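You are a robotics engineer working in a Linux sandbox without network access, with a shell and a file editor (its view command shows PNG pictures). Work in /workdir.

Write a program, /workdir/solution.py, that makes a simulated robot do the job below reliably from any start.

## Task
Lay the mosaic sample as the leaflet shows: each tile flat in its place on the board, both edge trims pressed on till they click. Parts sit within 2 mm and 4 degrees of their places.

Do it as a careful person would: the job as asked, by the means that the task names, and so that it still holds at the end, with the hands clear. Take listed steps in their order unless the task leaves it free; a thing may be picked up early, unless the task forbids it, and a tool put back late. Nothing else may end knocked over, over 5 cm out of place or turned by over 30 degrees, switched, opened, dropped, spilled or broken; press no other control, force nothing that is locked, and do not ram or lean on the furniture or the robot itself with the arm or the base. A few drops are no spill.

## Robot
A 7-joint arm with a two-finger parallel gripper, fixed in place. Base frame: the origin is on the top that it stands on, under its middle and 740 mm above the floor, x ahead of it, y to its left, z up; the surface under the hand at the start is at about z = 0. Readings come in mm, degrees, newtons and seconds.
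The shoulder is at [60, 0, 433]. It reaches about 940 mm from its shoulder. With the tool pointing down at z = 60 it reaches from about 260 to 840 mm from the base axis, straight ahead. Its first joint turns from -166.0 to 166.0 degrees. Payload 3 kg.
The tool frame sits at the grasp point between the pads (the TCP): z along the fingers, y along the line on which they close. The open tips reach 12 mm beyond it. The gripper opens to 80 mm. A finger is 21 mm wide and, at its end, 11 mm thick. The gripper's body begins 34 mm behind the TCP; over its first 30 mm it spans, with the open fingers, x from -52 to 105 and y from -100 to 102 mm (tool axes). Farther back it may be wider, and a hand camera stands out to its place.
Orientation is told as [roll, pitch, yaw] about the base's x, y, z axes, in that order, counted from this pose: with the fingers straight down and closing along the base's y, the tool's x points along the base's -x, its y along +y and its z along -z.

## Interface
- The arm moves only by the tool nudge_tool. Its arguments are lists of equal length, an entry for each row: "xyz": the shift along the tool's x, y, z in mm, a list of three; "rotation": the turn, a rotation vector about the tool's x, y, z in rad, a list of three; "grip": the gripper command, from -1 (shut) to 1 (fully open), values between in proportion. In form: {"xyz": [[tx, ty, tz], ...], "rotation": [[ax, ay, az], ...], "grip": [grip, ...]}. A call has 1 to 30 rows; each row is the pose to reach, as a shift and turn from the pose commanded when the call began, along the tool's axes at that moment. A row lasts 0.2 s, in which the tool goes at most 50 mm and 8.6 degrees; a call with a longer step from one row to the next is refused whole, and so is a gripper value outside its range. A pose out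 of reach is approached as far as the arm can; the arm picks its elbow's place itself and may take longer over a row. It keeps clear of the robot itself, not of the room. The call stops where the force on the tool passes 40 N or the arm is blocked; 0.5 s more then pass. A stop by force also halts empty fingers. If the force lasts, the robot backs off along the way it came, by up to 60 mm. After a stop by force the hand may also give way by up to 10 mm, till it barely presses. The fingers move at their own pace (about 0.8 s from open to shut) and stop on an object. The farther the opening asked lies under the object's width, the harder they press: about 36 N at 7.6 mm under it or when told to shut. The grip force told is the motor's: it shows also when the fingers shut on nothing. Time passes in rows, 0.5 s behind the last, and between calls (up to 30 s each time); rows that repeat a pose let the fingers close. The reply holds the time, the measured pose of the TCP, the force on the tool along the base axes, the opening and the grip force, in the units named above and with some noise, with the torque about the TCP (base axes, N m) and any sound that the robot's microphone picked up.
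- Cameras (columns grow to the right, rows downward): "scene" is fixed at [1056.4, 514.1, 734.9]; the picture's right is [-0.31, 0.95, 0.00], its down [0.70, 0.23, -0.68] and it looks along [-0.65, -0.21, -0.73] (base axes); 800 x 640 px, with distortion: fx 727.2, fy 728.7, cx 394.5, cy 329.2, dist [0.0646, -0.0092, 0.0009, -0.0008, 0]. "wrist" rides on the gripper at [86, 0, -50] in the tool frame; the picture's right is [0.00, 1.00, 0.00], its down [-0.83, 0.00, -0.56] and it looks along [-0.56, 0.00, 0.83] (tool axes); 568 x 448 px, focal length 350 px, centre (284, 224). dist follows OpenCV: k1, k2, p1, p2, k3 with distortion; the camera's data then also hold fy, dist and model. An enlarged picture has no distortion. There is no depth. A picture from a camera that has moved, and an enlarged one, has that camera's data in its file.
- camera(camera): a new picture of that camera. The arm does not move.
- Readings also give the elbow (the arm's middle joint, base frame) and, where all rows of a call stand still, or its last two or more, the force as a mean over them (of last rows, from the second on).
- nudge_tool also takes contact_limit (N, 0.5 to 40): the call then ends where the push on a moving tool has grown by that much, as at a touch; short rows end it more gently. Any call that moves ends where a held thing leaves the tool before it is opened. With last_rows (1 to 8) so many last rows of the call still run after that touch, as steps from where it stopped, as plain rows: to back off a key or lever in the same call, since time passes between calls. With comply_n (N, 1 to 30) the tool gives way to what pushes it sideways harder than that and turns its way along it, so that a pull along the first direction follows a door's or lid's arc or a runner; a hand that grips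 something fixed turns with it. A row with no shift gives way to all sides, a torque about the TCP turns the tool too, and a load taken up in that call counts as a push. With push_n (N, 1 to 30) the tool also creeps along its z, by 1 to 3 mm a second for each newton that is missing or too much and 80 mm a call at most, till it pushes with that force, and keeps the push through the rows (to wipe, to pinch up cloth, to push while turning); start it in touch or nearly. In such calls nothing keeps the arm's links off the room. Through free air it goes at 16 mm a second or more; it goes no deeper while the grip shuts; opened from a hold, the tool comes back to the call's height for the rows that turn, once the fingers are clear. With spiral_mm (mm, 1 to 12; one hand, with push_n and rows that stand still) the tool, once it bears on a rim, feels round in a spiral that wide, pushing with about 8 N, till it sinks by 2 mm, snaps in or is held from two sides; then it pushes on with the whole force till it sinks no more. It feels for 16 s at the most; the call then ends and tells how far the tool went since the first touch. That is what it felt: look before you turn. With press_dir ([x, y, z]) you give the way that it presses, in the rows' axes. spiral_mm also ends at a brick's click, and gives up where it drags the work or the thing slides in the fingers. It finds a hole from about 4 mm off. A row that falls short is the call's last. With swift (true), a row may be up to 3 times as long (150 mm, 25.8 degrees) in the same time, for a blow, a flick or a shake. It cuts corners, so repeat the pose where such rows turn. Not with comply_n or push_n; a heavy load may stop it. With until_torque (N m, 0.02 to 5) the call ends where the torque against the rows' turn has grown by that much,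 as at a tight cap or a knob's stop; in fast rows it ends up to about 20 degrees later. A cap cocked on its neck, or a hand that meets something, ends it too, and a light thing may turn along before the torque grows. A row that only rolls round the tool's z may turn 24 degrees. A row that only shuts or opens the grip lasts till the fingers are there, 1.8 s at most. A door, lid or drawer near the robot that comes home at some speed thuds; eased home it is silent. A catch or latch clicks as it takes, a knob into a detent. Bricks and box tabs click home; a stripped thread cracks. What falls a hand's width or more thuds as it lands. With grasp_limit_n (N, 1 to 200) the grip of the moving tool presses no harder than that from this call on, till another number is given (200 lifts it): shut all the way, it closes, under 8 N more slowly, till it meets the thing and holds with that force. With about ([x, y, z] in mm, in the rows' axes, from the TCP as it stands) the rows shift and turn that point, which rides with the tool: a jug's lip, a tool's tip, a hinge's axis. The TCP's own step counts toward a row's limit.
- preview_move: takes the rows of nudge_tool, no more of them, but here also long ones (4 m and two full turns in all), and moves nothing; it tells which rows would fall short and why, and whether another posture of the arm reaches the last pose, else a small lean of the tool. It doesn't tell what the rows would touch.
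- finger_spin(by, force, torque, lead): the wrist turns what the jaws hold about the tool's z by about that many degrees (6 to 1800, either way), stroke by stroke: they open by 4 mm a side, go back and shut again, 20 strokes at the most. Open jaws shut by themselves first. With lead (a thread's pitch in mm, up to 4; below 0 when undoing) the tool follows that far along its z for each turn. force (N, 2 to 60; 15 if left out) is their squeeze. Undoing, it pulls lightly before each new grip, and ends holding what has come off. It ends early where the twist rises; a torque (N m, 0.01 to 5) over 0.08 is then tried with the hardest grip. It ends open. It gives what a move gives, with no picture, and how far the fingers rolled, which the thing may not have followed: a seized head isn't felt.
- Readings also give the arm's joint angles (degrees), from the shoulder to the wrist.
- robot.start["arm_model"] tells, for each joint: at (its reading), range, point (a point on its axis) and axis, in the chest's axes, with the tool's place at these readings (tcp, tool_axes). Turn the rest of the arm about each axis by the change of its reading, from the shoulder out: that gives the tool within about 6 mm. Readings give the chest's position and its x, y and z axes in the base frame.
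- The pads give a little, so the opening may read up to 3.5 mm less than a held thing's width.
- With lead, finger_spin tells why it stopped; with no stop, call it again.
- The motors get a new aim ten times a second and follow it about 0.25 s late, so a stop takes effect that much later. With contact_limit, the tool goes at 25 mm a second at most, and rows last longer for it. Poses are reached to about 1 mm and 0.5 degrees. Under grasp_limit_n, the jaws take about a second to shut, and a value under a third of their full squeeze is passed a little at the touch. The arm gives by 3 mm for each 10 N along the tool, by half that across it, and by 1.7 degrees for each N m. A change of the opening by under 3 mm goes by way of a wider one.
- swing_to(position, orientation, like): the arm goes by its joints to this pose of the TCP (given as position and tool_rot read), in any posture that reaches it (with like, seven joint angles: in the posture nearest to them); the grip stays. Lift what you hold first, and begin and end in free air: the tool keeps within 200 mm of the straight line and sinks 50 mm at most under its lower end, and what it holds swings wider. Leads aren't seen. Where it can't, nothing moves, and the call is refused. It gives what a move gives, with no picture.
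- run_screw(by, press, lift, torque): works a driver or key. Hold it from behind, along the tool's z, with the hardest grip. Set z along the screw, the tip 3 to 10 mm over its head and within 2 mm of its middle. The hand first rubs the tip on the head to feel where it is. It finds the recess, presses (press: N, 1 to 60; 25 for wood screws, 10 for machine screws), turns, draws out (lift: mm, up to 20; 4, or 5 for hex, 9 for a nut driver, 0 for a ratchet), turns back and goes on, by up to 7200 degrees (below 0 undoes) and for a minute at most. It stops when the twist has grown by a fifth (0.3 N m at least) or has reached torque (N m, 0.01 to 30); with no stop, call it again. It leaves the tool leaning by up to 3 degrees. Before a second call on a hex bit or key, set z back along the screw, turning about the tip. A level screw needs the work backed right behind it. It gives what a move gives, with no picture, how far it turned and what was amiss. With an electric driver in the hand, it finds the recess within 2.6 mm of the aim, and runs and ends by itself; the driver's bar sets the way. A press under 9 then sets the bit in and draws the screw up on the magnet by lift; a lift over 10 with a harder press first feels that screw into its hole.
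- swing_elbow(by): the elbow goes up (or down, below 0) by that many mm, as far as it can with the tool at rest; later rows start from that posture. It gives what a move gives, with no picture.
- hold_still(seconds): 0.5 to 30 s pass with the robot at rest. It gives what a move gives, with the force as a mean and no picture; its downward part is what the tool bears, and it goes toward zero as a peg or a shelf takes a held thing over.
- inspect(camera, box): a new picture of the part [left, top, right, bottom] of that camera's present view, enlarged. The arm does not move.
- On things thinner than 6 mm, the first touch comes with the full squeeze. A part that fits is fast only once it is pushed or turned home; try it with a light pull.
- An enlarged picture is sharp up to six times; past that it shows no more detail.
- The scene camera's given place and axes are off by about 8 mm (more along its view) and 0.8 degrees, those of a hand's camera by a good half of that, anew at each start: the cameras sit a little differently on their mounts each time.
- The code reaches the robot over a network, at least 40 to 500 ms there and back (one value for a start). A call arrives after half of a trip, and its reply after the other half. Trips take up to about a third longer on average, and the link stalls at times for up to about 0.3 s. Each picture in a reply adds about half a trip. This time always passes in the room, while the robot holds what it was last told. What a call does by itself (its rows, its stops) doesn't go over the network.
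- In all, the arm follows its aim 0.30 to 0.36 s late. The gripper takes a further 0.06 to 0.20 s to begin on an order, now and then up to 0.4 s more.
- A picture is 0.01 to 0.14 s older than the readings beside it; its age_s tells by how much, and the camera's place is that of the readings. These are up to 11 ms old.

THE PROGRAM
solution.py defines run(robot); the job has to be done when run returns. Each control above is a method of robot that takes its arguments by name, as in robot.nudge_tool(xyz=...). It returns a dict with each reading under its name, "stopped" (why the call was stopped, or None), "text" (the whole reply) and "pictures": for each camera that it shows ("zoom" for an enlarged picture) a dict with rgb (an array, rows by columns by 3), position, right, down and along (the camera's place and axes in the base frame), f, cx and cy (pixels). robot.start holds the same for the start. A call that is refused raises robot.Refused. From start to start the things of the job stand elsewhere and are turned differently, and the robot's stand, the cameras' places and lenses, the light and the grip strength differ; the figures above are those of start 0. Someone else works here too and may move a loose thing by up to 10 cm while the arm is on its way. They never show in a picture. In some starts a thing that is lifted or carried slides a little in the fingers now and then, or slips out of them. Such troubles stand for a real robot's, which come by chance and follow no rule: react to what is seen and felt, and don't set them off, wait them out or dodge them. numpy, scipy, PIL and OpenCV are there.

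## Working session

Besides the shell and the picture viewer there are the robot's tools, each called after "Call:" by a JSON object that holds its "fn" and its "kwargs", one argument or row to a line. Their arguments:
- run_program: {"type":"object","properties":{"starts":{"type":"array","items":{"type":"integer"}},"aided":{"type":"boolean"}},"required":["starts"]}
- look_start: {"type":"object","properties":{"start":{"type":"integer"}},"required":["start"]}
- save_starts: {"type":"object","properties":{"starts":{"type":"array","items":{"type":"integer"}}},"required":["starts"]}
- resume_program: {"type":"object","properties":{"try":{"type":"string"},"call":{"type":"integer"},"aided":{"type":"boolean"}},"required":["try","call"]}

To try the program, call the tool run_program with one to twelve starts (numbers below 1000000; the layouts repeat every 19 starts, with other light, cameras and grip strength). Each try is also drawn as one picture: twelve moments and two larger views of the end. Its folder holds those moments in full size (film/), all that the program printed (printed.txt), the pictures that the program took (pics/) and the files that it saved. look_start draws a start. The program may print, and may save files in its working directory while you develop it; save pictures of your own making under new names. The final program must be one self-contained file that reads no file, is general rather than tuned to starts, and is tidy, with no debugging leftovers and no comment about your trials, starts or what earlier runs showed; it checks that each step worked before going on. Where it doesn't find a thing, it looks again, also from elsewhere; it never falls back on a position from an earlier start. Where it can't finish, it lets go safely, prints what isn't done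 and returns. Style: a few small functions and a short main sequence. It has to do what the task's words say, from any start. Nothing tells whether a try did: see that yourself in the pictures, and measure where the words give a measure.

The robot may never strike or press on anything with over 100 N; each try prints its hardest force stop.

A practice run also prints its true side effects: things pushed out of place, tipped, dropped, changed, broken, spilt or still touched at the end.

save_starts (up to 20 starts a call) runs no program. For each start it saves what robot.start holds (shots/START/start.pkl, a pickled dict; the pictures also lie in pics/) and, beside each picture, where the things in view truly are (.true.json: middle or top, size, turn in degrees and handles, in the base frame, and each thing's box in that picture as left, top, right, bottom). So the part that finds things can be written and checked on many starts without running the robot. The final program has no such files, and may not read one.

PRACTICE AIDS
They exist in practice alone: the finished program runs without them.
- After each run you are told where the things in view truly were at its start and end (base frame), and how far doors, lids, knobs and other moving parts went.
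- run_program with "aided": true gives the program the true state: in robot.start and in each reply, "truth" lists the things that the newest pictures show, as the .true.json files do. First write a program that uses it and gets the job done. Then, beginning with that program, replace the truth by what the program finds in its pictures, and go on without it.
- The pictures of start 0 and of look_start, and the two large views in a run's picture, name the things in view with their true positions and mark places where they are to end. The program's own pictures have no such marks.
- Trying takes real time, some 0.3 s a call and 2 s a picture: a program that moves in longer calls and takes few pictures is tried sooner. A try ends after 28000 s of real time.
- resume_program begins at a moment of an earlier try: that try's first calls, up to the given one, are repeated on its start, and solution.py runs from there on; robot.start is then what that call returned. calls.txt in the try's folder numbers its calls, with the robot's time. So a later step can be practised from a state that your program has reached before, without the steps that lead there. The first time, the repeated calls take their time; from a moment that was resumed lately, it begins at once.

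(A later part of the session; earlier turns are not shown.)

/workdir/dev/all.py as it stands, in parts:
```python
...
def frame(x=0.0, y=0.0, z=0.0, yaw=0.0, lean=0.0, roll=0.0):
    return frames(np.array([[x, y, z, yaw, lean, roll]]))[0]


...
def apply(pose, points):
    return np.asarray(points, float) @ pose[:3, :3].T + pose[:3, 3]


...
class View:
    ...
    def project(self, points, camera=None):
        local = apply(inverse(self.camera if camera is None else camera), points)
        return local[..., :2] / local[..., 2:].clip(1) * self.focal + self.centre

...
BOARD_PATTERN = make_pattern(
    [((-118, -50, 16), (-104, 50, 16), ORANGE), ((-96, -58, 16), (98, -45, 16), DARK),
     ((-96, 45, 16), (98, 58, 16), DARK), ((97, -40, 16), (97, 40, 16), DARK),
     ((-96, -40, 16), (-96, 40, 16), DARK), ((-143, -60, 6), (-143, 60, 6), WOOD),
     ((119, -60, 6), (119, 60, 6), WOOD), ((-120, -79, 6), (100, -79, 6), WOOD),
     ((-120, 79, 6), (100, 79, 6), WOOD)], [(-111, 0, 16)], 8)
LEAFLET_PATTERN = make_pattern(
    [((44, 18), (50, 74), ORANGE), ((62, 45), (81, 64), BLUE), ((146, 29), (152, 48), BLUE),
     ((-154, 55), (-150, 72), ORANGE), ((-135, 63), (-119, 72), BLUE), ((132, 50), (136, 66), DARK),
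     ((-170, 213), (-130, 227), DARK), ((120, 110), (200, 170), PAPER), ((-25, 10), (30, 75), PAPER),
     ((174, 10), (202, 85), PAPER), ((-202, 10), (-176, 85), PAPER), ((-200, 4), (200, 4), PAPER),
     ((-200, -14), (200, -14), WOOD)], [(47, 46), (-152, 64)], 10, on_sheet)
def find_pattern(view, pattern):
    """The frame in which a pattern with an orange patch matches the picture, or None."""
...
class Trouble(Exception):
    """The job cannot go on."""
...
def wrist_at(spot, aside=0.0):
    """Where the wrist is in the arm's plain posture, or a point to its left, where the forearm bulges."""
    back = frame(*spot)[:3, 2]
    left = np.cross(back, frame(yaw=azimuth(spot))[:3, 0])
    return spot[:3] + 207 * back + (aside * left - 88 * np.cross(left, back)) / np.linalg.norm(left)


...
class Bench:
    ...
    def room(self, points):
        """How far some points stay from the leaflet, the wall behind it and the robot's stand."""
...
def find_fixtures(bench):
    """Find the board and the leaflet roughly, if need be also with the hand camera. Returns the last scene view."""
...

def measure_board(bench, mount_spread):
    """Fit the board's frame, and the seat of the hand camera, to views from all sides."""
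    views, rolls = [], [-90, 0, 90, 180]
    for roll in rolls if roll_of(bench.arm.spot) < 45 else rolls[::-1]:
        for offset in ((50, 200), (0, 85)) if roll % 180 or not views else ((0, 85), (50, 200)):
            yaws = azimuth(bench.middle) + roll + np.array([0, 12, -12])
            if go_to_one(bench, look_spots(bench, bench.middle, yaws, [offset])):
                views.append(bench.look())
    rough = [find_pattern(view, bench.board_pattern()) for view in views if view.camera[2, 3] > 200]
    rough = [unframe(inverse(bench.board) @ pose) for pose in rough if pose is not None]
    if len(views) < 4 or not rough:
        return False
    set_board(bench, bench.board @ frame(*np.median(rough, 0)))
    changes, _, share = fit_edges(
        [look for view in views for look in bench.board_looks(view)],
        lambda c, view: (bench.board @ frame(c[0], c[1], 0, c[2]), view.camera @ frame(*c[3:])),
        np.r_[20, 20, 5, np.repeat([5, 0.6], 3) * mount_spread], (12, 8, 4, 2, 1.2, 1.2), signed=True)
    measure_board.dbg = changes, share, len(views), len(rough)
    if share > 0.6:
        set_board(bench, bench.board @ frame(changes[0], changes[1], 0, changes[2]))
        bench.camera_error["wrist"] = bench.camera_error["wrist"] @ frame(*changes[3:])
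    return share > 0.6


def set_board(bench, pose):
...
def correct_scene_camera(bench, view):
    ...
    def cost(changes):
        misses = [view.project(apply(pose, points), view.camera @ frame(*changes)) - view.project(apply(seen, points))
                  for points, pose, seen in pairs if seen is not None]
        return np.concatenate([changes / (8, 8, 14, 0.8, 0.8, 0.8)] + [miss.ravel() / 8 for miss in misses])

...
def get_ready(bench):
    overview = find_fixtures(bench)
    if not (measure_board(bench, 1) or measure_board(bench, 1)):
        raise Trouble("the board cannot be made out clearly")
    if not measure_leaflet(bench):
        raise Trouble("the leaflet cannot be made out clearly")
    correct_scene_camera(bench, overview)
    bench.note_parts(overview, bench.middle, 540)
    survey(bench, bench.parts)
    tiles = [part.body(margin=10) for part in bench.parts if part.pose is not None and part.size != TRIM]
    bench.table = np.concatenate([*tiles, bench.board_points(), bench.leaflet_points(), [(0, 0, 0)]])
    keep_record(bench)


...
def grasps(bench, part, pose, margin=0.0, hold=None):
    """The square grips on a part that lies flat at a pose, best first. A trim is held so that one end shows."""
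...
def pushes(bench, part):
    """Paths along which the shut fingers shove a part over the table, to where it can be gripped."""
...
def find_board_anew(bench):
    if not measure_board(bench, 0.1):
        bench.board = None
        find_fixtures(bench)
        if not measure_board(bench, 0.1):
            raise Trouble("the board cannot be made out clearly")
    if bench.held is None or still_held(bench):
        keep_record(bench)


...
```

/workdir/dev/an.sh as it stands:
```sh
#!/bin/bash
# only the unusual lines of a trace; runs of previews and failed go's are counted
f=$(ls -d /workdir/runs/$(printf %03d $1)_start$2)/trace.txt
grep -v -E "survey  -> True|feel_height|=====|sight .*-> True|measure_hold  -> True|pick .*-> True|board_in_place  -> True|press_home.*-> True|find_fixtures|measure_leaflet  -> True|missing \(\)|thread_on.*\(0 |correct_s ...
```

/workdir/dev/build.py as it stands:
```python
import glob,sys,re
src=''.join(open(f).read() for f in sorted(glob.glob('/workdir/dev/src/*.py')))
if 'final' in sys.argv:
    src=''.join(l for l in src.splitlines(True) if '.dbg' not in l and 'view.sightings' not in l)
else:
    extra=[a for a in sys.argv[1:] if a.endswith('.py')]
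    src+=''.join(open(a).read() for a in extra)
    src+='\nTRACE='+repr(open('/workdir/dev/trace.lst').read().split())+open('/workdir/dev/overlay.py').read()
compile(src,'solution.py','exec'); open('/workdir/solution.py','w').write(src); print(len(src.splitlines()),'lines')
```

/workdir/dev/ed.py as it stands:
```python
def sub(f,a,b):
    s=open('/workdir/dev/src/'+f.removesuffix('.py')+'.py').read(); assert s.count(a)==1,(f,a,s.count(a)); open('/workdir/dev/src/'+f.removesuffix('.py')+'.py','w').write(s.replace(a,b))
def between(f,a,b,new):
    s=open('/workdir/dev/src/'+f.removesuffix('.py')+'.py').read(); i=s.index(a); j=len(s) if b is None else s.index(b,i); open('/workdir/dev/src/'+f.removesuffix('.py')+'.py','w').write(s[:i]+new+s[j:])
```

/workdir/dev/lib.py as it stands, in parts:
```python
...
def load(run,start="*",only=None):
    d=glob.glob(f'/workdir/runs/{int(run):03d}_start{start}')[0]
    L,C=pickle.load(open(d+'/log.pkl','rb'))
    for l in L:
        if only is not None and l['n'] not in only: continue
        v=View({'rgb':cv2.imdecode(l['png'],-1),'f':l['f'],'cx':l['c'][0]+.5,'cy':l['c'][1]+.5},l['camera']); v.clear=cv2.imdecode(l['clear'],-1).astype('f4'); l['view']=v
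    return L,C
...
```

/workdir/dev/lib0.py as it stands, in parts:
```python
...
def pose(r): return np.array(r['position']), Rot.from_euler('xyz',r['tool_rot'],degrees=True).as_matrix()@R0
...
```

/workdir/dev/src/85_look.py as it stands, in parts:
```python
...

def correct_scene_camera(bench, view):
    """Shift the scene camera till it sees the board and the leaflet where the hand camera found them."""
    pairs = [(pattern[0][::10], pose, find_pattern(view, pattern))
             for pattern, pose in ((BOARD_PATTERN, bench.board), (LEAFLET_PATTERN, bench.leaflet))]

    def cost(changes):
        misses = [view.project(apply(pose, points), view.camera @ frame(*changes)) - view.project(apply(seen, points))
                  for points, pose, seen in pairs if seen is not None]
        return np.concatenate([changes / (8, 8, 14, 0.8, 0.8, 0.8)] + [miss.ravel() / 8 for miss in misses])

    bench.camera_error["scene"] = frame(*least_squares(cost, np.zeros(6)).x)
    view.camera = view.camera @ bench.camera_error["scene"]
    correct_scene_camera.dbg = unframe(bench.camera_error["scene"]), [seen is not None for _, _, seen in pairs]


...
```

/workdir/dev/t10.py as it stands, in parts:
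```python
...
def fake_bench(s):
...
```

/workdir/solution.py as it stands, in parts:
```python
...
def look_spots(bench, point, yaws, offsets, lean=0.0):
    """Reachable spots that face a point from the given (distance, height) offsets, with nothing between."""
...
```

```bash
cd /workdir/dev; cat > t19.py <<'E'
from t10 import *
import lib
for s in (0,3,4,6,10,11,13,15):
    b=fake_bench(s)
    for p in b.parts[:10]: p.laid=True; p.pose=b.board@p.place
    for p in b.parts[10:]:
        if not grasps(b,p,p.pose):
            t=time.time(); P=list(itertools.islice(pushes(b,p),10))
            print(s,p.pose[:2,3].round(),len(P),[(P_[0].round().tolist(),round(np.linalg.norm(P_[-1][:2]-P_[0][:2])),round(min(b.room(wrist_at(q,80)[None]) for q in P_))) for P_ in P[:2]],'%.1f'%(time.time()-t),flush=True)
E
timeout 500 python3 t19.py; sed -n 40,47p /tmp/after.txt
```

```text
0 [407. 533.] 10 [([391.0, 549.0, 16.0, 135.0, -10.0], 60, 114), ([391.0, 549.0, 17.0, 135.0, -20.0], 60, 122)] 0.9
3 [346. 447.] 10 [([332.0, 464.0, 14.0, 131.0, 0.0], 30, 103), ([332.0, 464.0, 14.0, 117.0, 0.0], 30, 103)] 0.8
4 [630. -97.] 10 [([622.0, -77.0, 14.0, 112.0, 0.0], 30, 73), ([622.0, -77.0, 14.0, 98.0, 0.0], 30, 73)] 0.7
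6 [171. 173.] 0 [] 0.4
10 [376. 663.] 10 [([355.0, 671.0, 14.0, 145.0, 0.0], 30, 120), ([355.0, 671.0, 16.0, 145.0, 10.0], 30, 84)] 0.8
11 [505. -32.] 10 [([502.0, -10.0, 14.0, 99.0, 0.0], 30, 78), ([502.0, -10.0, 14.0, 85.0, 0.0], 30, 78)] 0.6
13 [381. 104.] 0 [] 0.4
15 [456.  51.] 10 [([454.0, 29.0, 17.0, -80.0, -20.0], 60, 223), ([447.0, 30.0, 17.0, -80.0, -20.0], 60, 217)] 1.7
   5 grey long tile [ 838. -151.] r793 pinch n8 off [-0.  0.] twist 0 lean 12 rel 193 open 37 room 96 -> [-100.  -20.] r699 dyaw -3 0.3s
   11 gold edge trim [505. -32.] r446 pinch n8 off [87.  0.] twist 0 lean 0 rel 196 open 28 room 6 -> [  1. -49.] r453 dyaw -6 0.7s
12 wall from shoulder 178
   3 black small tile [484. -73.] r430 pinch n8 off [-3.  0.] twist 0 lean 28 rel -72 open 31 room 22 -> [ 20. -40.] r458 dyaw -4 2.9s
   4 white large tile [428. -90.] r379 pinch n8 off [6. 0.] twist 0 lean 0 rel 100 open 63 room 40 -> [60.  0.] r437 dyaw 2 0.6s
   8 blue long tile [ 838. -300.] r834 pinch n8 off [6. 0.] twist 10 lean 34 rel 156 open 42 room 177 -> [-120.   40.] r707 dyaw -0 1.9s
13 wall from shoulder 147
   0 white long tile [749. 359.] r777 pinch n8 off [0. 0.] twist -0 lean 12 rel 143 open 63 room 220 -> [-80. -20.] r697 dyaw 2 0.2s
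```

```bash
cd /workdir/dev; python3 build.py; python3 lint.py | tail
```

```text
1825 lines
unused attr __wrapped__
long find_pattern 29
unused local leaflet_edges eye
long match_edges 31
long fit_edges 27
long find_tiles 36
long find_trims 31
long sight 27
unused local lay n
max line 374 12
```

Call:
{"fn": "run_program", "kwargs": {
  "starts": [175,145,146,163,152,155,158,143,148,168],
  "aided": true
}}

```text
start 175: the program ran to its end; ended at 1014 s after 764 calls; force stops 0; side effects: none; picture: runs/047_start175/film.png
truly, at the start (base frame, mm): sample board middle [518.0, -291.0, 11.0], turned -101.0 degrees; large mosaic tile middle [786.0, -360.0, 5.0], turned -7.0 degrees; long mosaic tile middle [104.0, -240.0, 5.0], turned 106.0 degrees; small mosaic tile middle [639.0, -165.0, 5.0], turned 90.0 degrees; long mosaic tile middle [301.0, -377.0, 5.0], turned 19.0 degrees; long mosaic tile middle [702.0, -238.0, 5.0], turned 29.0 degrees; large mosaic tile middle [350.0, -250.0, 5.0], turned -117.0 degrees; long mosaic tile middle [228.0, -214.0, 5.0], turned 4.0 degrees; small mosaic tile middle [175.0, -170.0, 5.0], turned 125.0 degrees; small mosaic tile middle [702.0, -177.0, 5.0], turned -33.0 degrees; long mosaic tile middle [779.0, -194.0, 5.0], turned 152.0 degrees; edge trim middle [630.0, -97.0, 6.0], turned -158.0 degrees; edge trim middle [430.0, -102.0, 6.0], turned -28.0 degrees; leaflet middle [462.0, 83.0, 133.0], turned -2.0 degrees
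truly, at the end (base frame, mm): sample board middle [518.0, -291.0, 11.0], turned -101.0 degrees; large mosaic tile middle [541.0, -241.0, 21.0], turned -11.0 degrees; long mosaic tile middle [503.0, -234.0, 21.0], turned 79.0 degrees; small mosaic tile middle [547.0, -282.0, 21.0], turned 79.0 degrees; long mosaic tile middle [509.0, -275.0, 21.0], turned -11.0 degrees; long mosaic tile middle [539.0, -321.0, 21.0], turned -101.0 degrees; large mosaic tile middle [501.0, -314.0, 21.0], turned 169.0 degrees; long mosaic tile middle [519.0, -356.0, 21.0], turned 169.0 degrees; small mosaic tile middle [480.0, -350.0, 21.0], turned -101.0 degrees; small mosaic tile middle [527.0, -385.0, 21.0], turned -101.0 degrees; long mosaic tile middle [489.0, -377.0, 21.0], turned 169.0 degrees; edge trim middle [563.0, -312.0, 22.0], turned 79.0 degrees; edge trim middle [469.0, -294.0, 22.0], turned -101.0 degrees; leaflet middle [462.0, 83.0, 133.0], turned -2.0 degrees
All tiles and both trims are laid.
calls 764 pics 75 real 731 cpu 18 mem 197

start 145: the program ran to its end; ended at 1147 s after 767 calls; force stops 0; side effects: none; picture: runs/047_start145/film.png
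truly, at the start (base frame, mm): sample board middle [453.0, -279.0, 11.0], turned -10.0 degrees; large mosaic tile middle [636.0, -260.0, 5.0], turned 30.0 degrees; long mosaic tile middle [270.0, -285.0, 5.0], turned -174.0 degrees; small mosaic tile middle [484.0, -73.0, 5.0], turned 98.0 degrees; long mosaic tile middle [90.0, -328.0, 5.0], turned 175.0 degrees; long mosaic tile middle [684.0, -355.0, 5.0], turned -14.0 degrees; large mosaic tile middle [428.0, -90.0, 5.0], turned -95.0 degrees; long mosaic tile middle [250.0, -189.0, 5.0], turned 128.0 degrees; small mosaic tile middle [252.0, -386.0, 5.0], turned 136.0 degrees; small mosaic tile middle [562.0, -393.0, 5.0], turned 108.0 degrees; long mosaic tile middle [838.0, -300.0, 5.0], turned 125.0 degrees; edge trim middle [440.0, -168.0, 6.0], turned 3.0 degrees; edge trim middle [660.0, -113.0, 6.0], turned 5.0 degrees
truly, at the end (base frame, mm): sample board middle [453.0, -279.0, 11.0], turned -10.0 degrees; large mosaic tile middle [404.0, -256.0, 21.0], turned 80.0 degrees; long mosaic tile middle [397.0, -295.0, 21.0], turned 170.0 degrees; small mosaic tile middle [444.0, -251.0, 21.0], turned 80.0 degrees; long mosaic tile middle [437.0, -289.0, 21.0], turned 79.0 degrees; long mosaic tile middle [483.0, -258.0, 21.0], turned -10.0 degrees; large mosaic tile middle [476.0, -296.0, 21.0], turned 170.0 degrees; long mosaic tile middle [519.0, -277.0, 21.0], turned 80.0 degrees; small mosaic tile middle [512.0, -316.0, 21.0], turned 170.0 degrees; small mosaic tile middle [547.0, -269.0, 21.0], turned -11.0 degrees; long mosaic tile middle [540.0, -308.0, 21.0], turned 80.0 degrees; edge trim middle [474.0, -234.0, 22.0], turned -10.0 degrees; edge trim middle [456.0, -328.0, 22.0], turned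 -10.0 degrees; leaflet middle [504.0, 77.0, 133.0], turned 5.0 degrees
All tiles and both trims are laid.
calls 767 pics 79 real 821 cpu 23 mem 206

start 146: the program ran to its end; ended at 1356 s after 831 calls; force stops 0; side effects: none; picture: runs/047_start146/film.png
truly, at the start (base frame, mm): sample board middle [367.0, 313.0, 11.0], turned -1.0 degrees; large mosaic tile middle [159.0, 302.0, 5.0], turned 134.0 degrees; long mosaic tile middle [749.0, 359.0, 5.0], turned 81.0 degrees; small mosaic tile middle [75.0, 356.0, 5.0], turned 12.0 degrees; long mosaic tile middle [552.0, 320.0, 5.0], turned 13.0 degrees; long mosaic tile middle [53.0, 276.0, 5.0], turned -74.0 degrees; large mosaic tile middle [730.0, 232.0, 5.0], turned 167.0 degrees; long mosaic tile middle [553.0, 246.0, 5.0], turned 156.0 degrees; small mosaic tile middle [575.0, 103.0, 5.0], turned -93.0 degrees; small mosaic tile middle [209.0, 376.0, 5.0], turned -81.0 degrees; long mosaic tile middle [259.0, 204.0, 5.0], turned 42.0 degrees; edge trim middle [430.0, 179.0, 6.0], turned -9.0 degrees; edge trim middle [381.0, 104.0, 6.0], turned 175.0 degrees; leaflet middle [390.0, -43.0, 133.0], turned 176.0 degrees
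truly, at the end (base frame, mm): sample board middle [367.0, 313.0, 11.0], turned -1.0 degrees; large mosaic tile middle [314.0, 328.0, 21.0], turned 89.0 degrees; long mosaic tile middle [313.0, 289.0, 21.0], turned 179.0 degrees; small mosaic tile middle [353.0, 340.0, 21.0], turned -1.0 degrees; long mosaic tile middle [352.0, 301.0, 21.0], turned -91.0 degrees; long mosaic tile middle [392.0, 339.0, 21.0], turned -1.0 degrees; large mosaic tile middle [392.0, 300.0, 21.0], turned 88.0 degrees; long mosaic tile middle [432.0, 325.0, 21.0], turned -91.0 degrees; small mosaic tile middle [431.0, 286.0, 21.0], turned -1.0 degrees; small mosaic tile middle [457.0, 337.0, 21.0], turned -91.0 degrees; long mosaic tile middle [457.0, 299.0, 21.0], turned -91.0 degrees; edge trim middle [378.0, 265.0, 22.0], turned -1.0 degrees; edge trim middle [380.0, 361.0, 22.0], turned 179.0 degrees; leaflet middle [390.0, -43.0, 133.0], turned 176.0 degrees
All tiles and both trims are laid.
calls 831 pics 84 real 938 cpu 23 mem 322

start 163: the program ran to its end; ended at 1174 s after 796 calls; force stops 0; side effects: none; picture: runs/047_start163/film.png
truly, at the start (base frame, mm): sample board middle [530.0, -226.0, 11.0], turned 9.0 degrees; large mosaic tile middle [682.0, -15.0, 5.0], turned -159.0 degrees; long mosaic tile middle [212.0, -70.0, 5.0], turned 42.0 degrees; small mosaic tile middle [804.0, -298.0, 5.0], turned -5.0 degrees; long mosaic tile middle [242.0, -181.0, 5.0], turned 100.0 degrees; long mosaic tile middle [838.0, -151.0, 5.0], turned 2.0 degrees; large mosaic tile middle [532.0, -351.0, 5.0], turned -4.0 degrees; long mosaic tile middle [366.0, -259.0, 5.0], turned -6.0 degrees; small mosaic tile middle [311.0, -232.0, 5.0], turned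 164.0 degrees; small mosaic tile middle [731.0, -118.0, 5.0], turned 174.0 degrees; long mosaic tile middle [784.0, -243.0, 5.0], turned 131.0 degrees; edge trim middle [482.0, -98.0, 6.0], turned 2.0 degrees; edge trim middle [505.0, -32.0, 6.0], turned -171.0 degrees; leaflet middle [497.0, 139.0, 133.0], turned -1.0 degrees
truly, at the end (base frame, mm): sample board middle [530.0, -226.0, 11.0], turned 9.0 degrees; large mosaic tile middle [476.0, -221.0, 21.0], turned -172.0 degrees; long mosaic tile middle [482.0, -260.0, 21.0], turned -171.0 degrees; small mosaic tile middle [512.0, -203.0, 21.0], turned -82.0 degrees; long mosaic tile middle [519.0, -241.0, 21.0], turned 99.0 degrees; long mosaic tile middle [551.0, -197.0, 21.0], turned -172.0 degrees; large mosaic tile middle [557.0, -235.0, 21.0], turned -81.0 degrees; long mosaic tile middle [592.0, -203.0, 21.0], turned 98.0 degrees; small mosaic tile middle [598.0, -242.0, 21.0], turned -171.0 degrees; small mosaic tile middle [616.0, -187.0, 21.0], turned 99.0 degrees; long mosaic tile middle [621.0, -226.0, 21.0], turned 99.0 degrees; edge trim middle [549.0, -272.0, 22.0], turned 8.0 degrees; edge trim middle [535.0, -177.0, 22.0], turned -171.0 degrees; leaflet middle [497.0, 139.0, 133.0], turned -1.0 degrees
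All tiles and both trims are laid.
calls 796 pics 76 real 801 cpu 18 mem 185

start 152: the program ran to its end; ended at 1386 s after 772 calls; force stops 0; side effects: none; picture: runs/047_start152/film.png
truly, at the start (base frame, mm): sample board middle [448.0, 270.0, 11.0], turned -134.0 degrees; large mosaic tile middle [603.0, 480.0, 5.0], turned 135.0 degrees; long mosaic tile middle [624.0, 312.0, 5.0], turned 148.0 degrees; small mosaic tile middle [551.0, 417.0, 5.0], turned -131.0 degrees; long mosaic tile middle [235.0, 47.0, 5.0], turned 155.0 degrees; long mosaic tile middle [654.0, 432.0, 5.0], turned 74.0 degrees; large mosaic tile middle [303.0, 117.0, 5.0], turned -121.0 degrees; long mosaic tile middle [353.0, 30.0, 5.0], turned 173.0 degrees; small mosaic tile middle [435.0, 463.0, 5.0], turned 3.0 degrees; small mosaic tile middle [570.0, 632.0, 5.0], turned 76.0 degrees; long mosaic tile middle [513.0, 480.0, 5.0], turned 37.0 degrees; edge trim middle [407.0, 533.0, 6.0], turned 45.0 degrees; edge trim middle [338.0, 323.0, 6.0], turned 40.0 degrees; leaflet middle [258.0, 592.0, 133.0], turned 41.0 degrees
truly, at the end (base frame, mm): sample board middle [397.0, 262.0, 11.0], turned -135.0 degrees; large mosaic tile middle [444.0, 290.0, 21.0], turned 45.0 degrees; long mosaic tile middle [416.0, 318.0, 21.0], turned 46.0 degrees; small mosaic tile middle [425.0, 253.0, 21.0], turned -135.0 degrees; long mosaic tile middle [397.0, 281.0, 21.0], turned -45.0 degrees; long mosaic tile middle [398.0, 226.0, 21.0], turned -135.0 degrees; large mosaic tile middle [371.0, 254.0, 21.0], turned -45.0 degrees; long mosaic tile middle [362.0, 208.0, 21.0], turned 135.0 degrees; small mosaic tile middle [333.0, 235.0, 21.0], turned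 45.0 degrees; small mosaic tile middle [353.0, 179.0, 21.0], turned 136.0 degrees; long mosaic tile middle [325.0, 207.0, 21.0], turned 135.0 degrees; edge trim middle [423.0, 220.0, 22.0], turned 45.0 degrees; edge trim middle [355.0, 287.0, 22.0], turned 45.0 degrees; leaflet middle [258.0, 592.0, 133.0], turned 41.0 degrees
All tiles and both trims are laid.
calls 771 pics 85 real 970 cpu 20 mem 194

start 155: the program ran to its end; ended at 1047 s after 693 calls; force stops 0; side effects: none; picture: runs/047_start155/film.png
truly, at the start (base frame, mm): sample board middle [476.0, 285.0, 11.0], turned 45.0 degrees; large mosaic tile middle [474.0, 528.0, 5.0], turned -2.0 degrees; long mosaic tile middle [389.0, 102.0, 5.0], turned -72.0 degrees; small mosaic tile middle [691.0, 468.0, 5.0], turned 25.0 degrees; long mosaic tile middle [246.0, 86.0, 5.0], turned -175.0 degrees; long mosaic tile middle [555.0, 463.0, 5.0], turned 109.0 degrees; large mosaic tile middle [331.0, 184.0, 5.0], turned 45.0 degrees; long mosaic tile middle [305.0, 14.0, 5.0], turned -172.0 degrees; small mosaic tile middle [196.0, 336.0, 5.0], turned 58.0 degrees; small mosaic tile middle [675.0, 519.0, 5.0], turned 108.0 degrees; long mosaic tile middle [596.0, 246.0, 5.0], turned 180.0 degrees; edge trim middle [381.0, 345.0, 6.0], turned 31.0 degrees; edge trim middle [346.0, 447.0, 6.0], turned 41.0 degrees
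truly, at the end (base frame, mm): sample board middle [476.0, 285.0, 11.0], turned 45.0 degrees; large mosaic tile middle [429.0, 257.0, 21.0], turned 45.0 degrees; long mosaic tile middle [457.0, 229.0, 21.0], turned 45.0 degrees; small mosaic tile middle [447.0, 294.0, 21.0], turned 45.0 degrees; long mosaic tile middle [475.0, 267.0, 21.0], turned 135.0 degrees; long mosaic tile middle [475.0, 322.0, 21.0], turned 45.0 degrees; large mosaic tile middle [503.0, 293.0, 21.0], turned -135.0 degrees; long mosaic tile middle [512.0, 340.0, 21.0], turned -45.0 degrees; small mosaic tile middle [540.0, 312.0, 21.0], turned -45.0 degrees; small mosaic tile middle [521.0, 367.0, 21.0], turned -45.0 degrees; long mosaic tile middle [549.0, 340.0, 21.0], turned 135.0 degrees; edge trim middle [518.0, 260.0, 22.0], turned 45.0 degrees; edge trim middle [450.0, 328.0, 22.0], turned 45.0 degrees; leaflet middle [231.0, 581.0, 133.0], turned 47.0 degrees
All tiles and both trims are laid.
calls 693 pics 76 real 715 cpu 15 mem 196

start 158: the program ran to its end; ended at 1369 s after 875 calls; force stops 0; side effects: none; picture: runs/047_start158/film.png
truly, at the start (base frame, mm): sample board middle [512.0, 231.0, 11.0], turned 180.0 degrees; large mosaic tile middle [369.0, 346.0, 5.0], turned -106.0 degrees; long mosaic tile middle [529.0, 80.0, 5.0], turned -61.0 degrees; small mosaic tile middle [242.0, 222.0, 5.0], turned 23.0 degrees; long mosaic tile middle [662.0, 123.0, 5.0], turned 0.0 degrees; long mosaic tile middle [229.0, 26.0, 5.0], turned 125.0 degrees; large mosaic tile middle [770.0, 212.0, 5.0], turned 116.0 degrees; long mosaic tile middle [596.0, 11.0, 5.0], turned 4.0 degrees; small mosaic tile middle [601.0, 127.0, 5.0], turned -30.0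 degrees; small mosaic tile middle [301.0, 243.0, 5.0], turned -72.0 degrees; long mosaic tile middle [234.0, 152.0, 5.0], turned 96.0 degrees; edge trim middle [171.0, 173.0, 6.0], turned 89.0 degrees; edge trim middle [383.0, 70.0, 6.0], turned -46.0 degrees
truly, at the end (base frame, mm): sample board middle [512.0, 231.0, 11.0], turned 180.0 degrees; large mosaic tile middle [565.0, 218.0, 21.0], turned 180.0 degrees; long mosaic tile middle [565.0, 256.0, 21.0], turned -1.0 degrees; small mosaic tile middle [525.0, 205.0, 21.0], turned 0.0 degrees; long mosaic tile middle [526.0, 244.0, 21.0], turned 90.0 degrees; long mosaic tile middle [486.0, 205.0, 21.0], turned 180.0 degrees; large mosaic tile middle [487.0, 244.0, 21.0], turned 90.0 degrees; long mosaic tile middle [448.0, 218.0, 21.0], turned -91.0 degrees; small mosaic tile middle [448.0, 258.0, 21.0], turned 90.0 degrees; small mosaic tile middle [422.0, 205.0, 21.0], turned -91.0 degrees; long mosaic tile middle [422.0, 245.0, 21.0], turned 89.0 degrees; edge trim middle [499.0, 183.0, 22.0], turned 0.0 degrees; edge trim middle [500.0, 279.0, 22.0], turned 0.0 degrees; leaflet middle [475.0, -141.0, 133.0], turned -175.0 degrees
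All tiles and both trims are laid.
calls 875 pics 93 real 964 cpu 39 mem 298

start 143: the program ran to its end; ended at 1167 s after 714 calls; force stops 0; side effects: none; picture: runs/047_start143/film.png
truly, at the start (base frame, mm): sample board middle [405.0, 427.0, 11.0], turned 45.0 degrees; large mosaic tile middle [322.0, 539.0, 5.0], turned -45.0 degrees; long mosaic tile middle [237.0, 449.0, 5.0], turned -145.0 degrees; small mosaic tile middle [264.0, 569.0, 5.0], turned 85.0 degrees; long mosaic tile middle [195.0, 238.0, 5.0], turned 71.0 degrees; long mosaic tile middle [582.0, 621.0, 5.0], turned 65.0 degrees; large mosaic tile middle [128.0, 447.0, 5.0], turned -124.0 degrees; long mosaic tile middle [276.0, 287.0, 5.0], turned 95.0 degrees; small mosaic tile middle [365.0, 240.0, 5.0], turned -144.0 degrees; small mosaic tile middle [495.0, 651.0, 5.0], turned -104.0 degrees; long mosaic tile middle [626.0, 553.0, 5.0], turned -153.0 degrees; edge trim middle [535.0, 523.0, 6.0], turned 142.0 degrees; edge trim middle [376.0, 663.0, 6.0], turned 69.0 degrees; leaflet middle [211.0, 750.0, 133.0], turned 42.0 degrees
truly, at the end (base frame, mm): sample board middle [405.0, 427.0, 11.0], turned 45.0 degrees; large mosaic tile middle [358.0, 399.0, 21.0], turned -45.0 degrees; long mosaic tile middle [386.0, 371.0, 21.0], turned 45.0 degrees; small mosaic tile middle [377.0, 436.0, 21.0], turned 135.0 degrees; long mosaic tile middle [405.0, 408.0, 21.0], turned -45.0 degrees; long mosaic tile middle [405.0, 463.0, 21.0], turned -135.0 degrees; large mosaic tile middle [432.0, 435.0, 21.0], turned 135.0 degrees; long mosaic tile middle [441.0, 481.0, 21.0], turned 135.0 degrees; small mosaic tile middle [469.0, 454.0, 21.0], turned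 -135.0 degrees; small mosaic tile middle [450.0, 509.0, 21.0], turned 45.0 degrees; long mosaic tile middle [478.0, 481.0, 21.0], turned 135.0 degrees; edge trim middle [447.0, 401.0, 22.0], turned 45.0 degrees; edge trim middle [380.0, 469.0, 22.0], turned 45.0 degrees; leaflet middle [211.0, 750.0, 133.0], turned 42.0 degrees
All tiles and both trims are laid.
calls 714 pics 86 real 814 cpu 24 mem 196

start 148: the program ran to its end; ended at 1278 s after 786 calls; force stops 0; side effects: none; picture: runs/047_start148/film.png
truly, at the start (base frame, mm): sample board middle [449.0, 294.0, 11.0], turned -177.0 degrees; large mosaic tile middle [205.0, 276.0, 5.0], turned 51.0 degrees; long mosaic tile middle [663.0, 381.0, 5.0], turned -129.0 degrees; small mosaic tile middle [279.0, 86.0, 5.0], turned 22.0 degrees; long mosaic tile middle [608.0, 248.0, 5.0], turned 103.0 degrees; long mosaic tile middle [233.0, 154.0, 5.0], turned -140.0 degrees; large mosaic tile middle [711.0, 196.0, 5.0], turned -163.0 degrees; long mosaic tile middle [375.0, 127.0, 5.0], turned -132.0 degrees; small mosaic tile middle [606.0, 325.0, 5.0], turned 168.0 degrees; small mosaic tile middle [56.0, 382.0, 5.0], turned -13.0 degrees; long mosaic tile middle [559.0, 174.0, 5.0], turned -125.0 degrees; edge trim middle [222.0, 397.0, 6.0], turned -178.0 degrees; edge trim middle [456.0, 51.0, 6.0], turned 176.0 degrees
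truly, at the end (base frame, mm): sample board middle [449.0, 294.0, 11.0], turned -177.0 degrees; large mosaic tile middle [503.0, 284.0, 21.0], turned -177.0 degrees; long mosaic tile middle [500.0, 323.0, 21.0], turned -177.0 degrees; small mosaic tile middle [464.0, 268.0, 21.0], turned 93.0 degrees; long mosaic tile middle [462.0, 308.0, 21.0], turned 93.0 degrees; long mosaic tile middle [425.0, 267.0, 21.0], turned -177.0 degrees; large mosaic tile middle [423.0, 305.0, 21.0], turned -87.0 degrees; long mosaic tile middle [386.0, 278.0, 21.0], turned -87.0 degrees; small mosaic tile middle [384.0, 317.0, 21.0], turned -177.0 degrees; small mosaic tile middle [360.0, 263.0, 21.0], turned 93.0 degrees; long mosaic tile middle [359.0, 302.0, 21.0], turned -87.0 degrees; edge trim middle [434.0, 341.0, 22.0], turned -177.0 degrees; edge trim middle [439.0, 245.0, 22.0], turned -177.0 degrees; leaflet middle [389.0, -89.0, 133.0], turned -178.0 degrees
All tiles and both trims are laid.
calls 786 pics 92 real 890 cpu 30 mem 330

start 168: the program ran to its end; ended at 1510 s after 904 calls; force stops 0; side effects: none; picture: runs/047_start168/film.png
truly, at the start (base frame, mm): sample board middle [379.0, -21.0, 11.0], turned 179.0 degrees; large mosaic tile middle [485.0, 253.0, 5.0], turned 73.0 degrees; long mosaic tile middle [222.0, -13.0, 5.0], turned -126.0 degrees; small mosaic tile middle [628.0, 232.0, 5.0], turned 124.0 degrees; long mosaic tile middle [179.0, 125.0, 5.0], turned -175.0 degrees; long mosaic tile middle [639.0, 10.0, 5.0], turned 14.0 degrees; large mosaic tile middle [381.0, 212.0, 5.0], turned -33.0 degrees; long mosaic tile middle [247.0, 225.0, 5.0], turned 32.0 degrees; small mosaic tile middle [249.0, 159.0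, 5.0], turned 95.0 degrees; small mosaic tile middle [464.0, 172.0, 5.0], turned -131.0 degrees; long mosaic tile middle [574.0, 155.0, 5.0], turned 171.0 degrees; edge trim middle [421.0, 103.0, 6.0], turned 3.0 degrees; edge trim middle [741.0, 50.0, 6.0], turned 119.0 degrees; leaflet middle [378.0, 414.0, 133.0], turned 4.0 degrees
truly, at the end (base frame, mm): sample board middle [379.0, -21.0, 11.0], turned 179.0 degrees; large mosaic tile middle [431.0, -35.0, 21.0], turned -1.0 degrees; long mosaic tile middle [432.0, 4.0, 21.0], turned 178.0 degrees; small mosaic tile middle [392.0, -48.0, 21.0], turned -1.0 degrees; long mosaic tile middle [393.0, -9.0, 21.0], turned 89.0 degrees; long mosaic tile middle [353.0, -46.0, 21.0], turned 178.0 degrees; large mosaic tile middle [354.0, -8.0, 21.0], turned -1.0 degrees; long mosaic tile middle [314.0, -33.0, 21.0], turned 88.0 degrees; small mosaic tile middle [315.0, 6.0, 21.0], turned 89.0 degrees; small mosaic tile middle [289.0, -45.0, 21.0], turned -1.0 degrees; long mosaic tile middle [289.0, -6.0, 21.0], turned -92.0 degrees; edge trim middle [368.0, 27.0, 22.0], turned -1.0 degrees; edge trim middle [366.0, -69.0, 22.0], turned 179.0 degrees; leaflet middle [378.0, 414.0, 133.0], turned 4.0 degrees
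All tiles and both trims are laid.
calls 904 pics 88 real 1055 cpu 31 mem 275
```

```bash
cd /workdir/dev; ./an.sh 47 152 150 | grep -v previews; python3 - <<'E'
import pickle
L,C=pickle.load(open('/workdir/runs/047_start152/log.pkl','rb'))
last=None
for l in L:
    t=[t for t in l['truth'] or [] if t['name']=='sample board']
    if t and t[0]['centre']!=last: print(l['n'],l['tag'],t[0]['centre'],t[0]['yaw'],'prev',pn if last else None); last=t[0]['centre']
    pn=l['n']
E
for s in 175 145 146 163 155 158 143 148 168; do echo "== $s"; ./an.sh 47 $s 120 "set_down -> None|set_down  -> None|pick .*False|noted|swap_trims|shove" | grep -v previews | head -12; done
```

```text
 30 47 measure_board 1 -> True ([ 0.43 0.45 0.98 0.54 -1.9 4.31 -0.13 0.03 -0.15] 0.69 8 4) 
 56 94 board_in_place -> False ([2.32 5.16 0.64] [0.31 0.08 0.19] 0.28) 
 86 143 measure_board 0.10 -> True ([ 0.64 4.49 2.59 0.26 -0.14 -0.08 0.07 -0.07 -0.01] 1.00 8 4) 
 89 147 find_board_anew -> None 
 198 333 REFUSED swing_to (409.31 94.10 130.00) [ 40. 34. -35. 133. -133. -26. -8.] it found no way there; nothing moved
 490 864 pick teal small tile G[570. 631.3 17.4 75. -20. ] o37.0 -> False 
 495 875 set_down -> None 
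 545 956 swap_trims gold edge trim -> False 
 552 980 shove gold edge trim <generator object pushes at 0x7fab3069c7c0> -> True 
 609 1086 swap_trims gold edge trim -> False 
 615 1102 shove gold edge trim <generator object pushes at 0x7fab3069c7c0> -> True 
2 find_fixtures [448.0, 270.0, 11.0] -134.0 prev None
22 measure_board [397.0, 262.0, 11.0] -135.0 prev 19
== 175
 31 36 measure_board 1 -> True ([-0.86 0.17 -0.59 -4.86 -1.82 -4.66 0.2 0.28 -0.2 ] 1.00 8 4) 
 566 732 STOP place/thread_on the force on the tool changed by as much (465.90 -311.30 40.20) (-0.10 -0.30 1.80) 13.90
== 145
 31 43 measure_board 1 -> True ([ 0.15 -0.51 0.16 -4.28 -4.28 -8.25 -0.16 0.25 -0. ] 1.00 8 4) 
== 146
 30 43 measure_board 1 -> True ([ 2.37 1.13 -0.05 1.84 2.12 7.79 0.18 -0.24 0.05] 0.98 8 4) 
 607 962 STOP place/thread_on the force on the tool changed by as much (363.10 265.70 37.90) (0.30 0.20 0.60) 13.80
 653 1047 STOP place/carry/go the held thing left the tool (393.90 360.00 56.90) (0.10 0.00 0.30) 0.00
 658 1060 change_on_board gold edge trim -> [363.8 218.8 28. 0. 0. 0. ] 0.57 
 668 1076 fit_freely gold edge trim [363.8 218.8 28. 0. 0. 0. ] -> ([381.3 208.5 10.7 0.1 0.3 -5.7] 0.46) 
 668 1076 find_dropped gold edge trim -> None 
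== 163
 31 39 measure_board 1 -> True ([ 1.08 -1.73 -0.47 -2.67 -4.07 -0.82 0.29 0.09 0.5 ] 0.98 8 4) 
== 155
 32 41 measure_board 1 -> True ([ 3.9 0.39 0.33 -0.49 2.03 8.67 -0.14 0.44 0.26] 1.00 8 4) 
== 158
 30 38 measure_board 1 -> True ([ 2. 0. 0.23 -0.46 -1.44 0.24 -0.38 0.11 0.45] 1.00 8 3) 
 100 142 STOP place/carry/go the held thing left the tool (534.30 238.00 57.80) (1.40 -2.50 -0.40) 36.90
 108 158 change_on_board blue large tile -> [513.3 253.4 28. 84. 0. 0. ] 0.63 
 117 171 fit_freely blue large tile [513.3 253.4 28. 84. 0. 0. ] -> ([512.3 253.1 29.4 175.8 -0.2 0.6] 0.56) [4.2]
 117 171 find_dropped blue large tile -> None [4.4]
 311 482 STOP pick the held thing left the tool (229.70 27.80 57.80) (0.40 0.50 0.00) 33.40
 323 506 change_on_board grey long tile -> [547.8 208.4 28. 132. 0. 0. ] 0.25 
 333 523 fit_freely grey long tile [547.8 208.4 28. 132. 0. 0. ] -> ([ 565.1 205.2 29.7 -179.5 8.6 -7.2] 0.37) [5.4]
 350 555 sight grey long tile -> False 
 370 587 fit_freely grey long tile [234.3 26.9 10. 132. 0. 0. ] -> ([231.6 28.1 8. 130.9 -1.7 4.5] 0.55) 
 370 587 find_dropped grey long tile -> None [11.4]
== 143
 30 41 measure_board 1 -> True ([ 2.04 -2.63 0.12 -0.62 -2.16 1.36 -0.2 -0.31 0.01] 1.00 8 3) 
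== 148
 30 41 measure_board 1 -> True ([ 1.62 -0.58 0.3 1.24 3.08 6.5 -0.23 0.2 0.13] 0.98 8 4) 
 74 132 STOP place/carry/go the held thing left the tool (500.10 321.70 57.30) (-0.20 0.10 -0.30) 0.00
 80 144 change_on_board white long tile -> [537.2 336. 28. 99. 0. 0. ] 0.63 
 89 159 fit_freely white long tile [537.2 336. 28. 99. 0. 0. ] -> ([557.7 346.3 26. 14. -0.4 1. ] 0.61) [4.2]
 89 159 find_dropped white long tile -> None [4.4]
 615 988 STOP place/carry/go the held thing left the tool (426.30 243.50 58.40) (0.40 -0.30 0.10) 0.00
 620 1001 change_on_board gold edge trim -> [460.7 175.5 28. 9. 0. 0. ] 0.51 
 632 1022 fit_freely gold edge trim [460.7 175.5 28. 9. 0. 0. ] -> ([450.1 152.7 10.6 8.1 0.4 2.7] 0.44) 
 632 1022 find_dropped gold edge trim -> None 
== 168
 25 44 measure_board 1 -> True ([-2.94 -0.52 -1.45 -3.26 -1.6 -7.96 0.89 0.18 -0.05] 1.00 6 2) 
 126 207 STOP pick the force on the tool changed by as much (484.20 254.20 22.10) (-0.10 0.70 0.10) 63.40
 434 723 STOP pick the held thing left the tool (248.90 224.90 57.80) (-0.20 1.20 -0.20) 27.90
 442 740 change_on_board black long tile -> None 0.10 
 475 810 fit_freely black long tile [247.2 226.5 10. 20.7 0. 0. ] -> ([246.5 227. 9.3 21. -0.3 0.9] 0.54) 
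 475 810 find_dropped black long tile -> None [4.4]
 565 964 STOP pick the held thing left the tool (574.30 154.50 58.00) (-0.10 0.50 -0.20) 0.00
 569 971 change_on_board blue long tile -> None 0.21 
 582 993 fit_freely blue long tile [579.8 137.3 10. -2.7 0. 0. ] -> ([579.3 137.4 9.4 -2.2 -0.2 0.8] 0.60) 
 582 993 find_dropped blue long tile -> None [4.1]
 761 1274 STOP place/thread_on the force on the tool changed by as much (380.10 -69.30 37.70) (0.10 -0.20 -0.20) 13.90
```

```bash
cd /workdir/dev; cat > m5.py <<'E'
import pickle,glob,numpy as np
for d in sorted(glob.glob('/workdir/runs/04[4-7]_start*')+glob.glob('/workdir/runs/03[5-7]_start*')):
    try: L,C=pickle.load(open(d+'/log.pkl','rb'))
    except Exception: continue
    tm={n:r['t'] for n,_,r in C}
    L=[l for l in L if l['truth']]
    if not L: continue
    known=[(t['name'],np.array(t['centre'])) for t in L[0]['truth']]; out=[]; prev=L[0]
    busy=[]
    for l in L[1:]:
        for t in l['truth']:
            c=np.array(t['centre'])
            if c[2]>12 and t['name']!='leaflet': continue
            ds=[np.linalg.norm(k[1]-c) for k in known if k[0]==t['name']]
            if not ds: known.append((t['name'],c)); continue
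            if min(ds)>8:
                # was the hand low near it since the previous picture?
                low=[np.linalg.norm(np.array(r['position'][:2])-c[:2]) for n,_,r in C if prev['n']-25<n<l['n'] and r['position'][2]<62]
                if not low or min(low)>130:
                    t0=max([v for n,v in tm.items() if n<=prev['n']] or [0]); t1=max([v for n,v in tm.items() if n<=l['n']] or [0])
                    out.append('%s d%.0f n%d-%d t%.0f-%.0f %s'%(t['name'].split()[0],min(ds),prev['n'],l['n'],t0,t1,l['tag'].split('/')[-1]))
                known.append((t['name'],c))
        prev=l
    if out: print(d[-12:],out[:3],flush=True)
E
timeout 500 python3 m5.py
```

```text
/037_start84 ['long d72 n81-107 t138-188 sight']
/037_start94 ['small d122 n307-341 t520-604 sight']
045_start132 ['small d120 n307-342 t434-511 sight']
047_start152 ['sample d52 n19-22 t30-34 measure_board']
```

```bash
cd /workdir/dev; cat > ch12.py <<'E'
from ed import *
sub('85_look','def measure_board(bench, mount_spread):','def measure_board(bench, mount_spread, least_share):')
sub('85_look','''    if len(views) < 4 or not rough:
        return False''','''    if len(views) < 4 or not rough:
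        bench.board = None
        return False''')
sub('85_look','    if share > 0.6:\n','    if share > least_share:\n')
sub('85_look','''    return share > 0.6

''','''    return share > least_share


def locate_board(bench, mount_spread):
    """Measure the board, again and again while its views disagree: someone may have moved it meanwhile."""
    for least_share in (0.85, 0.8, 0.7, 0.6):
        if bench.board is None:
            find_fixtures(bench)
        if measure_board(bench, mount_spread, least_share):
            return
    raise Trouble("the board cannot be made out clearly")

''')
sub('85_look','''    if not (measure_board(bench, 1) or measure_board(bench, 1)):
        raise Trouble("the board cannot be made out clearly")
''','''    locate_board(bench, 1)
''')
sub('85_look','''                  for points, pose, seen in pairs if seen is not None]''','''                  for points, pose, seen in pairs if seen is not None and abs(seen - pose).max() < 35]''')
sub('90_job','''    if not measure_board(bench, 0.1):
        bench.board = None
        find_fixtures(bench)
        if not measure_board(bench, 0.1):
            raise Trouble("the board cannot be made out clearly")
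''','''    locate_board(bench, 0.1)
''')
E
python3 ch12.py; cat > m6.py <<'E'
from lib import *
out=[]
for d in sorted(glob.glob('/workdir/runs/04[4-7]_start*')):
    run,st=d.split('/')[-1].split('_start')
    L,C=load(run,st,{2})
    l=L[0]; v=l['view']; k=[q for q in L if q['tag']=='keep_record'][0]
    r=[]
    for pat,pose in ((BOARD_PATTERN,k['board']),(LEAFLET_PATTERN,k['leaflet'])):
        s=find_pattern(v,pat); r.append(None if s is None else round(abs(s-pose).max()))
    out.append((st,*r))
print(out)
E
timeout 550 python3 m6.py
```

```text
[('120', 28, 31), ('121', 14, 16), ('123', 5, 2), ('124', 12, 12), ('125', 7, 5), ('126', 12, 13), ('127', 13, 22), ('128', 16, 17), ('129', 23, 28), ('130', 14, 18), ('131', 9, 9), ('132', 27, 31), ('133', 2, 7), ('134', 17, 22), ('135', 4, 5), ('136', 29, 33), ('137', 20, 24), ('138', 22, 31), ('144', 27, 25), ('130', 14, 21), ('137', 20, 24), ('149', 4, 14), ('156', 16, 15), ('143', 13, 14), ('145', 40, 43), ('146', 12, 13), ('148', 33, 28), ('152', 16, 22), ('155', 17, 13), ('158', 8, 11), ('163', 12, 9), ('168', 7, 4), ('175', 10, 14)]
```

```bash
cd /workdir/dev; cat > ch13.py <<'E'
from ed import *
between('85_look','def correct_scene_camera','    bench.camera_error["scene"] =','''def correct_scene_camera(bench, view):
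    """Shift the scene camera till it sees the leaflet and, unless moved since, the board where they really are."""
    pairs = [(pattern[0][::10], pose, seen)
             for pattern, pose in ((LEAFLET_PATTERN, bench.leaflet), (BOARD_PATTERN, bench.board))
             if (seen := find_pattern(view, pattern)) is not None]
    if len(pairs) == 2 and np.ptp([seen - pose for _, pose, seen in pairs], axis=0).max() > 28:
        pairs.pop()

    def cost(changes):
        misses = [view.project(apply(pose, points), view.camera @ frame(*changes)) - view.project(apply(seen, points))
                  for points, pose, seen in pairs]
        return np.concatenate([changes / (8, 8, 14, 0.8, 0.8, 0.8)] + [miss.ravel() / 8 for miss in misses])

''')
sub('85_look','[seen is not None for _, _, seen in pairs]','len(pairs)')
E
python3 ch13.py; sed -i 's/r.append(None if s is None else round(abs(s-pose).max()))/r.append(s-pose)/; s/out.append((st,\*r))/out.append(round(np.ptp(r,axis=0).max()))/' m6.py; timeout 550 python3 m6.py; sed -n '/^def measure_board/,/^def set_board/p;/^def correct_scene/,/^def survey/p;/^def get_ready/,/^def sight/p' src/85_look.py
```

```text
[8, 5, 3, 3, 2, 2, 9, 2, 5, 12, 1, 4, 8, 8, 3, 10, 5, 10, 4, 12, 4, 10, 2, 5, 14, 1, 5, 7, 4, 2, 3, 5, 3]
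def measure_board(bench, mount_spread, least_share):
    """Fit the board's frame, and the seat of the hand camera, to views from all sides."""
    views, rolls = [], [-90, 0, 90, 180]
    for roll in rolls if roll_of(bench.arm.spot) < 45 else rolls[::-1]:
        for offset in ((50, 200), (0, 85)) if roll % 180 or not views else ((0, 85), (50, 200)):
            yaws = azimuth(bench.middle) + roll + np.array([0, 12, -12])
            if go_to_one(bench, look_spots(bench, bench.middle, yaws, [offset])):
                views.append(bench.look())
    rough = [find_pattern(view, bench.board_pattern()) for view in views if view.camera[2, 3] > 200]
    rough = [unframe(inverse(bench.board) @ pose) for pose in rough if pose is not None]
    if len(views) < 4 or not rough:
        bench.board = None
        return False
    set_board(bench, bench.board @ frame(*np.median(rough, 0)))
    changes, _, share = fit_edges(
        [look for view in views for look in bench.board_looks(view)],
        lambda c, view: (bench.board @ frame(c[0], c[1], 0, c[2]), view.camera @ frame(*c[3:])),
        np.r_[20, 20, 5, np.repeat([5, 0.6], 3) * mount_spread], (12, 8, 4, 2, 1.2, 1.2), signed=True)
    measure_board.dbg = changes, share, len(views), len(rough)
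    if share > least_share:
        set_board(bench, bench.board @ frame(changes[0], changes[1], 0, changes[2]))
        bench.camera_error["wrist"] = bench.camera_error["wrist"] @ frame(*changes[3:])
    return share > least_share


def locate_board(bench, mount_spread):
    """Measure the board, again and again while its views disagree: someone may have moved it meanwhile."""
    for least_share in (0.85, 0.8, 0.7, 0.6):
        if bench.board is None:
            find_fixtures(bench)
        if measure_board(bench, mount_spread, least_share):
            return
    raise Trouble("the board cannot be made out clearly")


def set_board(bench, pose):
def correct_scene_camera(bench, view):
    """Shift the scene camera till it sees the leaflet and, unless moved since, the board where they really are."""
    pairs = [(pattern[0][::10], pose, seen)
             for pattern, pose in ((LEAFLET_PATTERN, bench.leaflet), (BOARD_PATTERN, bench.board))
             if (seen := find_pattern(view, pattern)) is not None]
    if len(pairs) == 2 and np.ptp([seen - pose for _, pose, seen in pairs], axis=0).max() > 28:
        pairs.pop()

    def cost(changes):
        misses = [view.project(apply(pose, points), view.camera @ frame(*changes)) - view.project(apply(seen, points))
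                  for points, pose, seen in pairs]
        return np.concatenate([changes / (8, 8, 14, 0.8, 0.8, 0.8)] + [miss.ravel() / 8 for miss in misses])

    bench.camera_error["scene"] = frame(*least_squares(cost, np.zeros(6)).x)
    view.camera = view.camera @ bench.camera_error["scene"]
    correct_scene_camera.dbg = unframe(bench.camera_error["scene"]), len(pairs)


def survey(bench, wanted):
def get_ready(bench):
    overview = find_fixtures(bench)
    locate_board(bench, 1)
    if not measure_leaflet(bench):
        raise Trouble("the leaflet cannot be made out clearly")
    correct_scene_camera(bench, overview)
    bench.note_parts(overview, bench.middle, 540)
    survey(bench, bench.parts)
    tiles = [part.body(margin=10) for part in bench.parts if part.pose is not None and part.size != TRIM]
    bench.table = np.concatenate([*tiles, bench.board_points(), bench.leaflet_points(), [(0, 0, 0)]])
    keep_record(bench)


def sight(bench, part):
```

```bash
cd /workdir/dev; cat > ch14.py <<'E'
from ed import *
sub('85_look','''    views, rolls = [], [-90, 0, 90, 180]
''','''    views, rolls, high, low = [], [-90, 0, 90, 180], [(50, 200), (130, 220)], [(0, 85)]
''')
sub('85_look','for offset in ((50, 200), (0, 85)) if roll % 180 or not views else ((0, 85), (50, 200)):','for offsets in (high, low) if roll % 180 or not views else (low, high):')
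sub('85_look','look_spots(bench, bench.middle, yaws, [offset])','look_spots(bench, bench.middle, yaws, offsets)')
E
python3 ch14.py; cp -r src src_v10; python3 build.py final; python3 lint.py; grep -n -i -E "dbg|debug|trial|start [0-9]|layout|run 0|open\(|import" ../solution.py; timeout 100 python3 t11.py 16 | head -3
```

```text
1735 lines
unused def run
long find_pattern 28
unused local leaflet_edges eye
long match_edges 31
long find_tiles 36
long find_trims 31
max line 120 0
6:import copy
7:import itertools
8:from dataclasses import dataclass
10:import cv2
11:import numpy as np
12:from scipy.ndimage import gaussian_filter1d
13:from scipy.optimize import least_squares, linear_sum_assignment, minimize
14:from scipy.spatial.transform import Rotation
16 wall from shoulder 519
   0 white long tile [222. -13.] r163 pinch n8 off [0. 0.] twist 15 lean 0 rel 164 open 67 room 10 -> [320.   0.] r482 dyaw 3 1.1s
   2 teal long tile [179. 125.] r173 pinch n8 off [-0.  0.] twist 0 lean -25 rel 139 open 37 room 8 -> [300. 100.] r476 dyaw -18 1.8s
```

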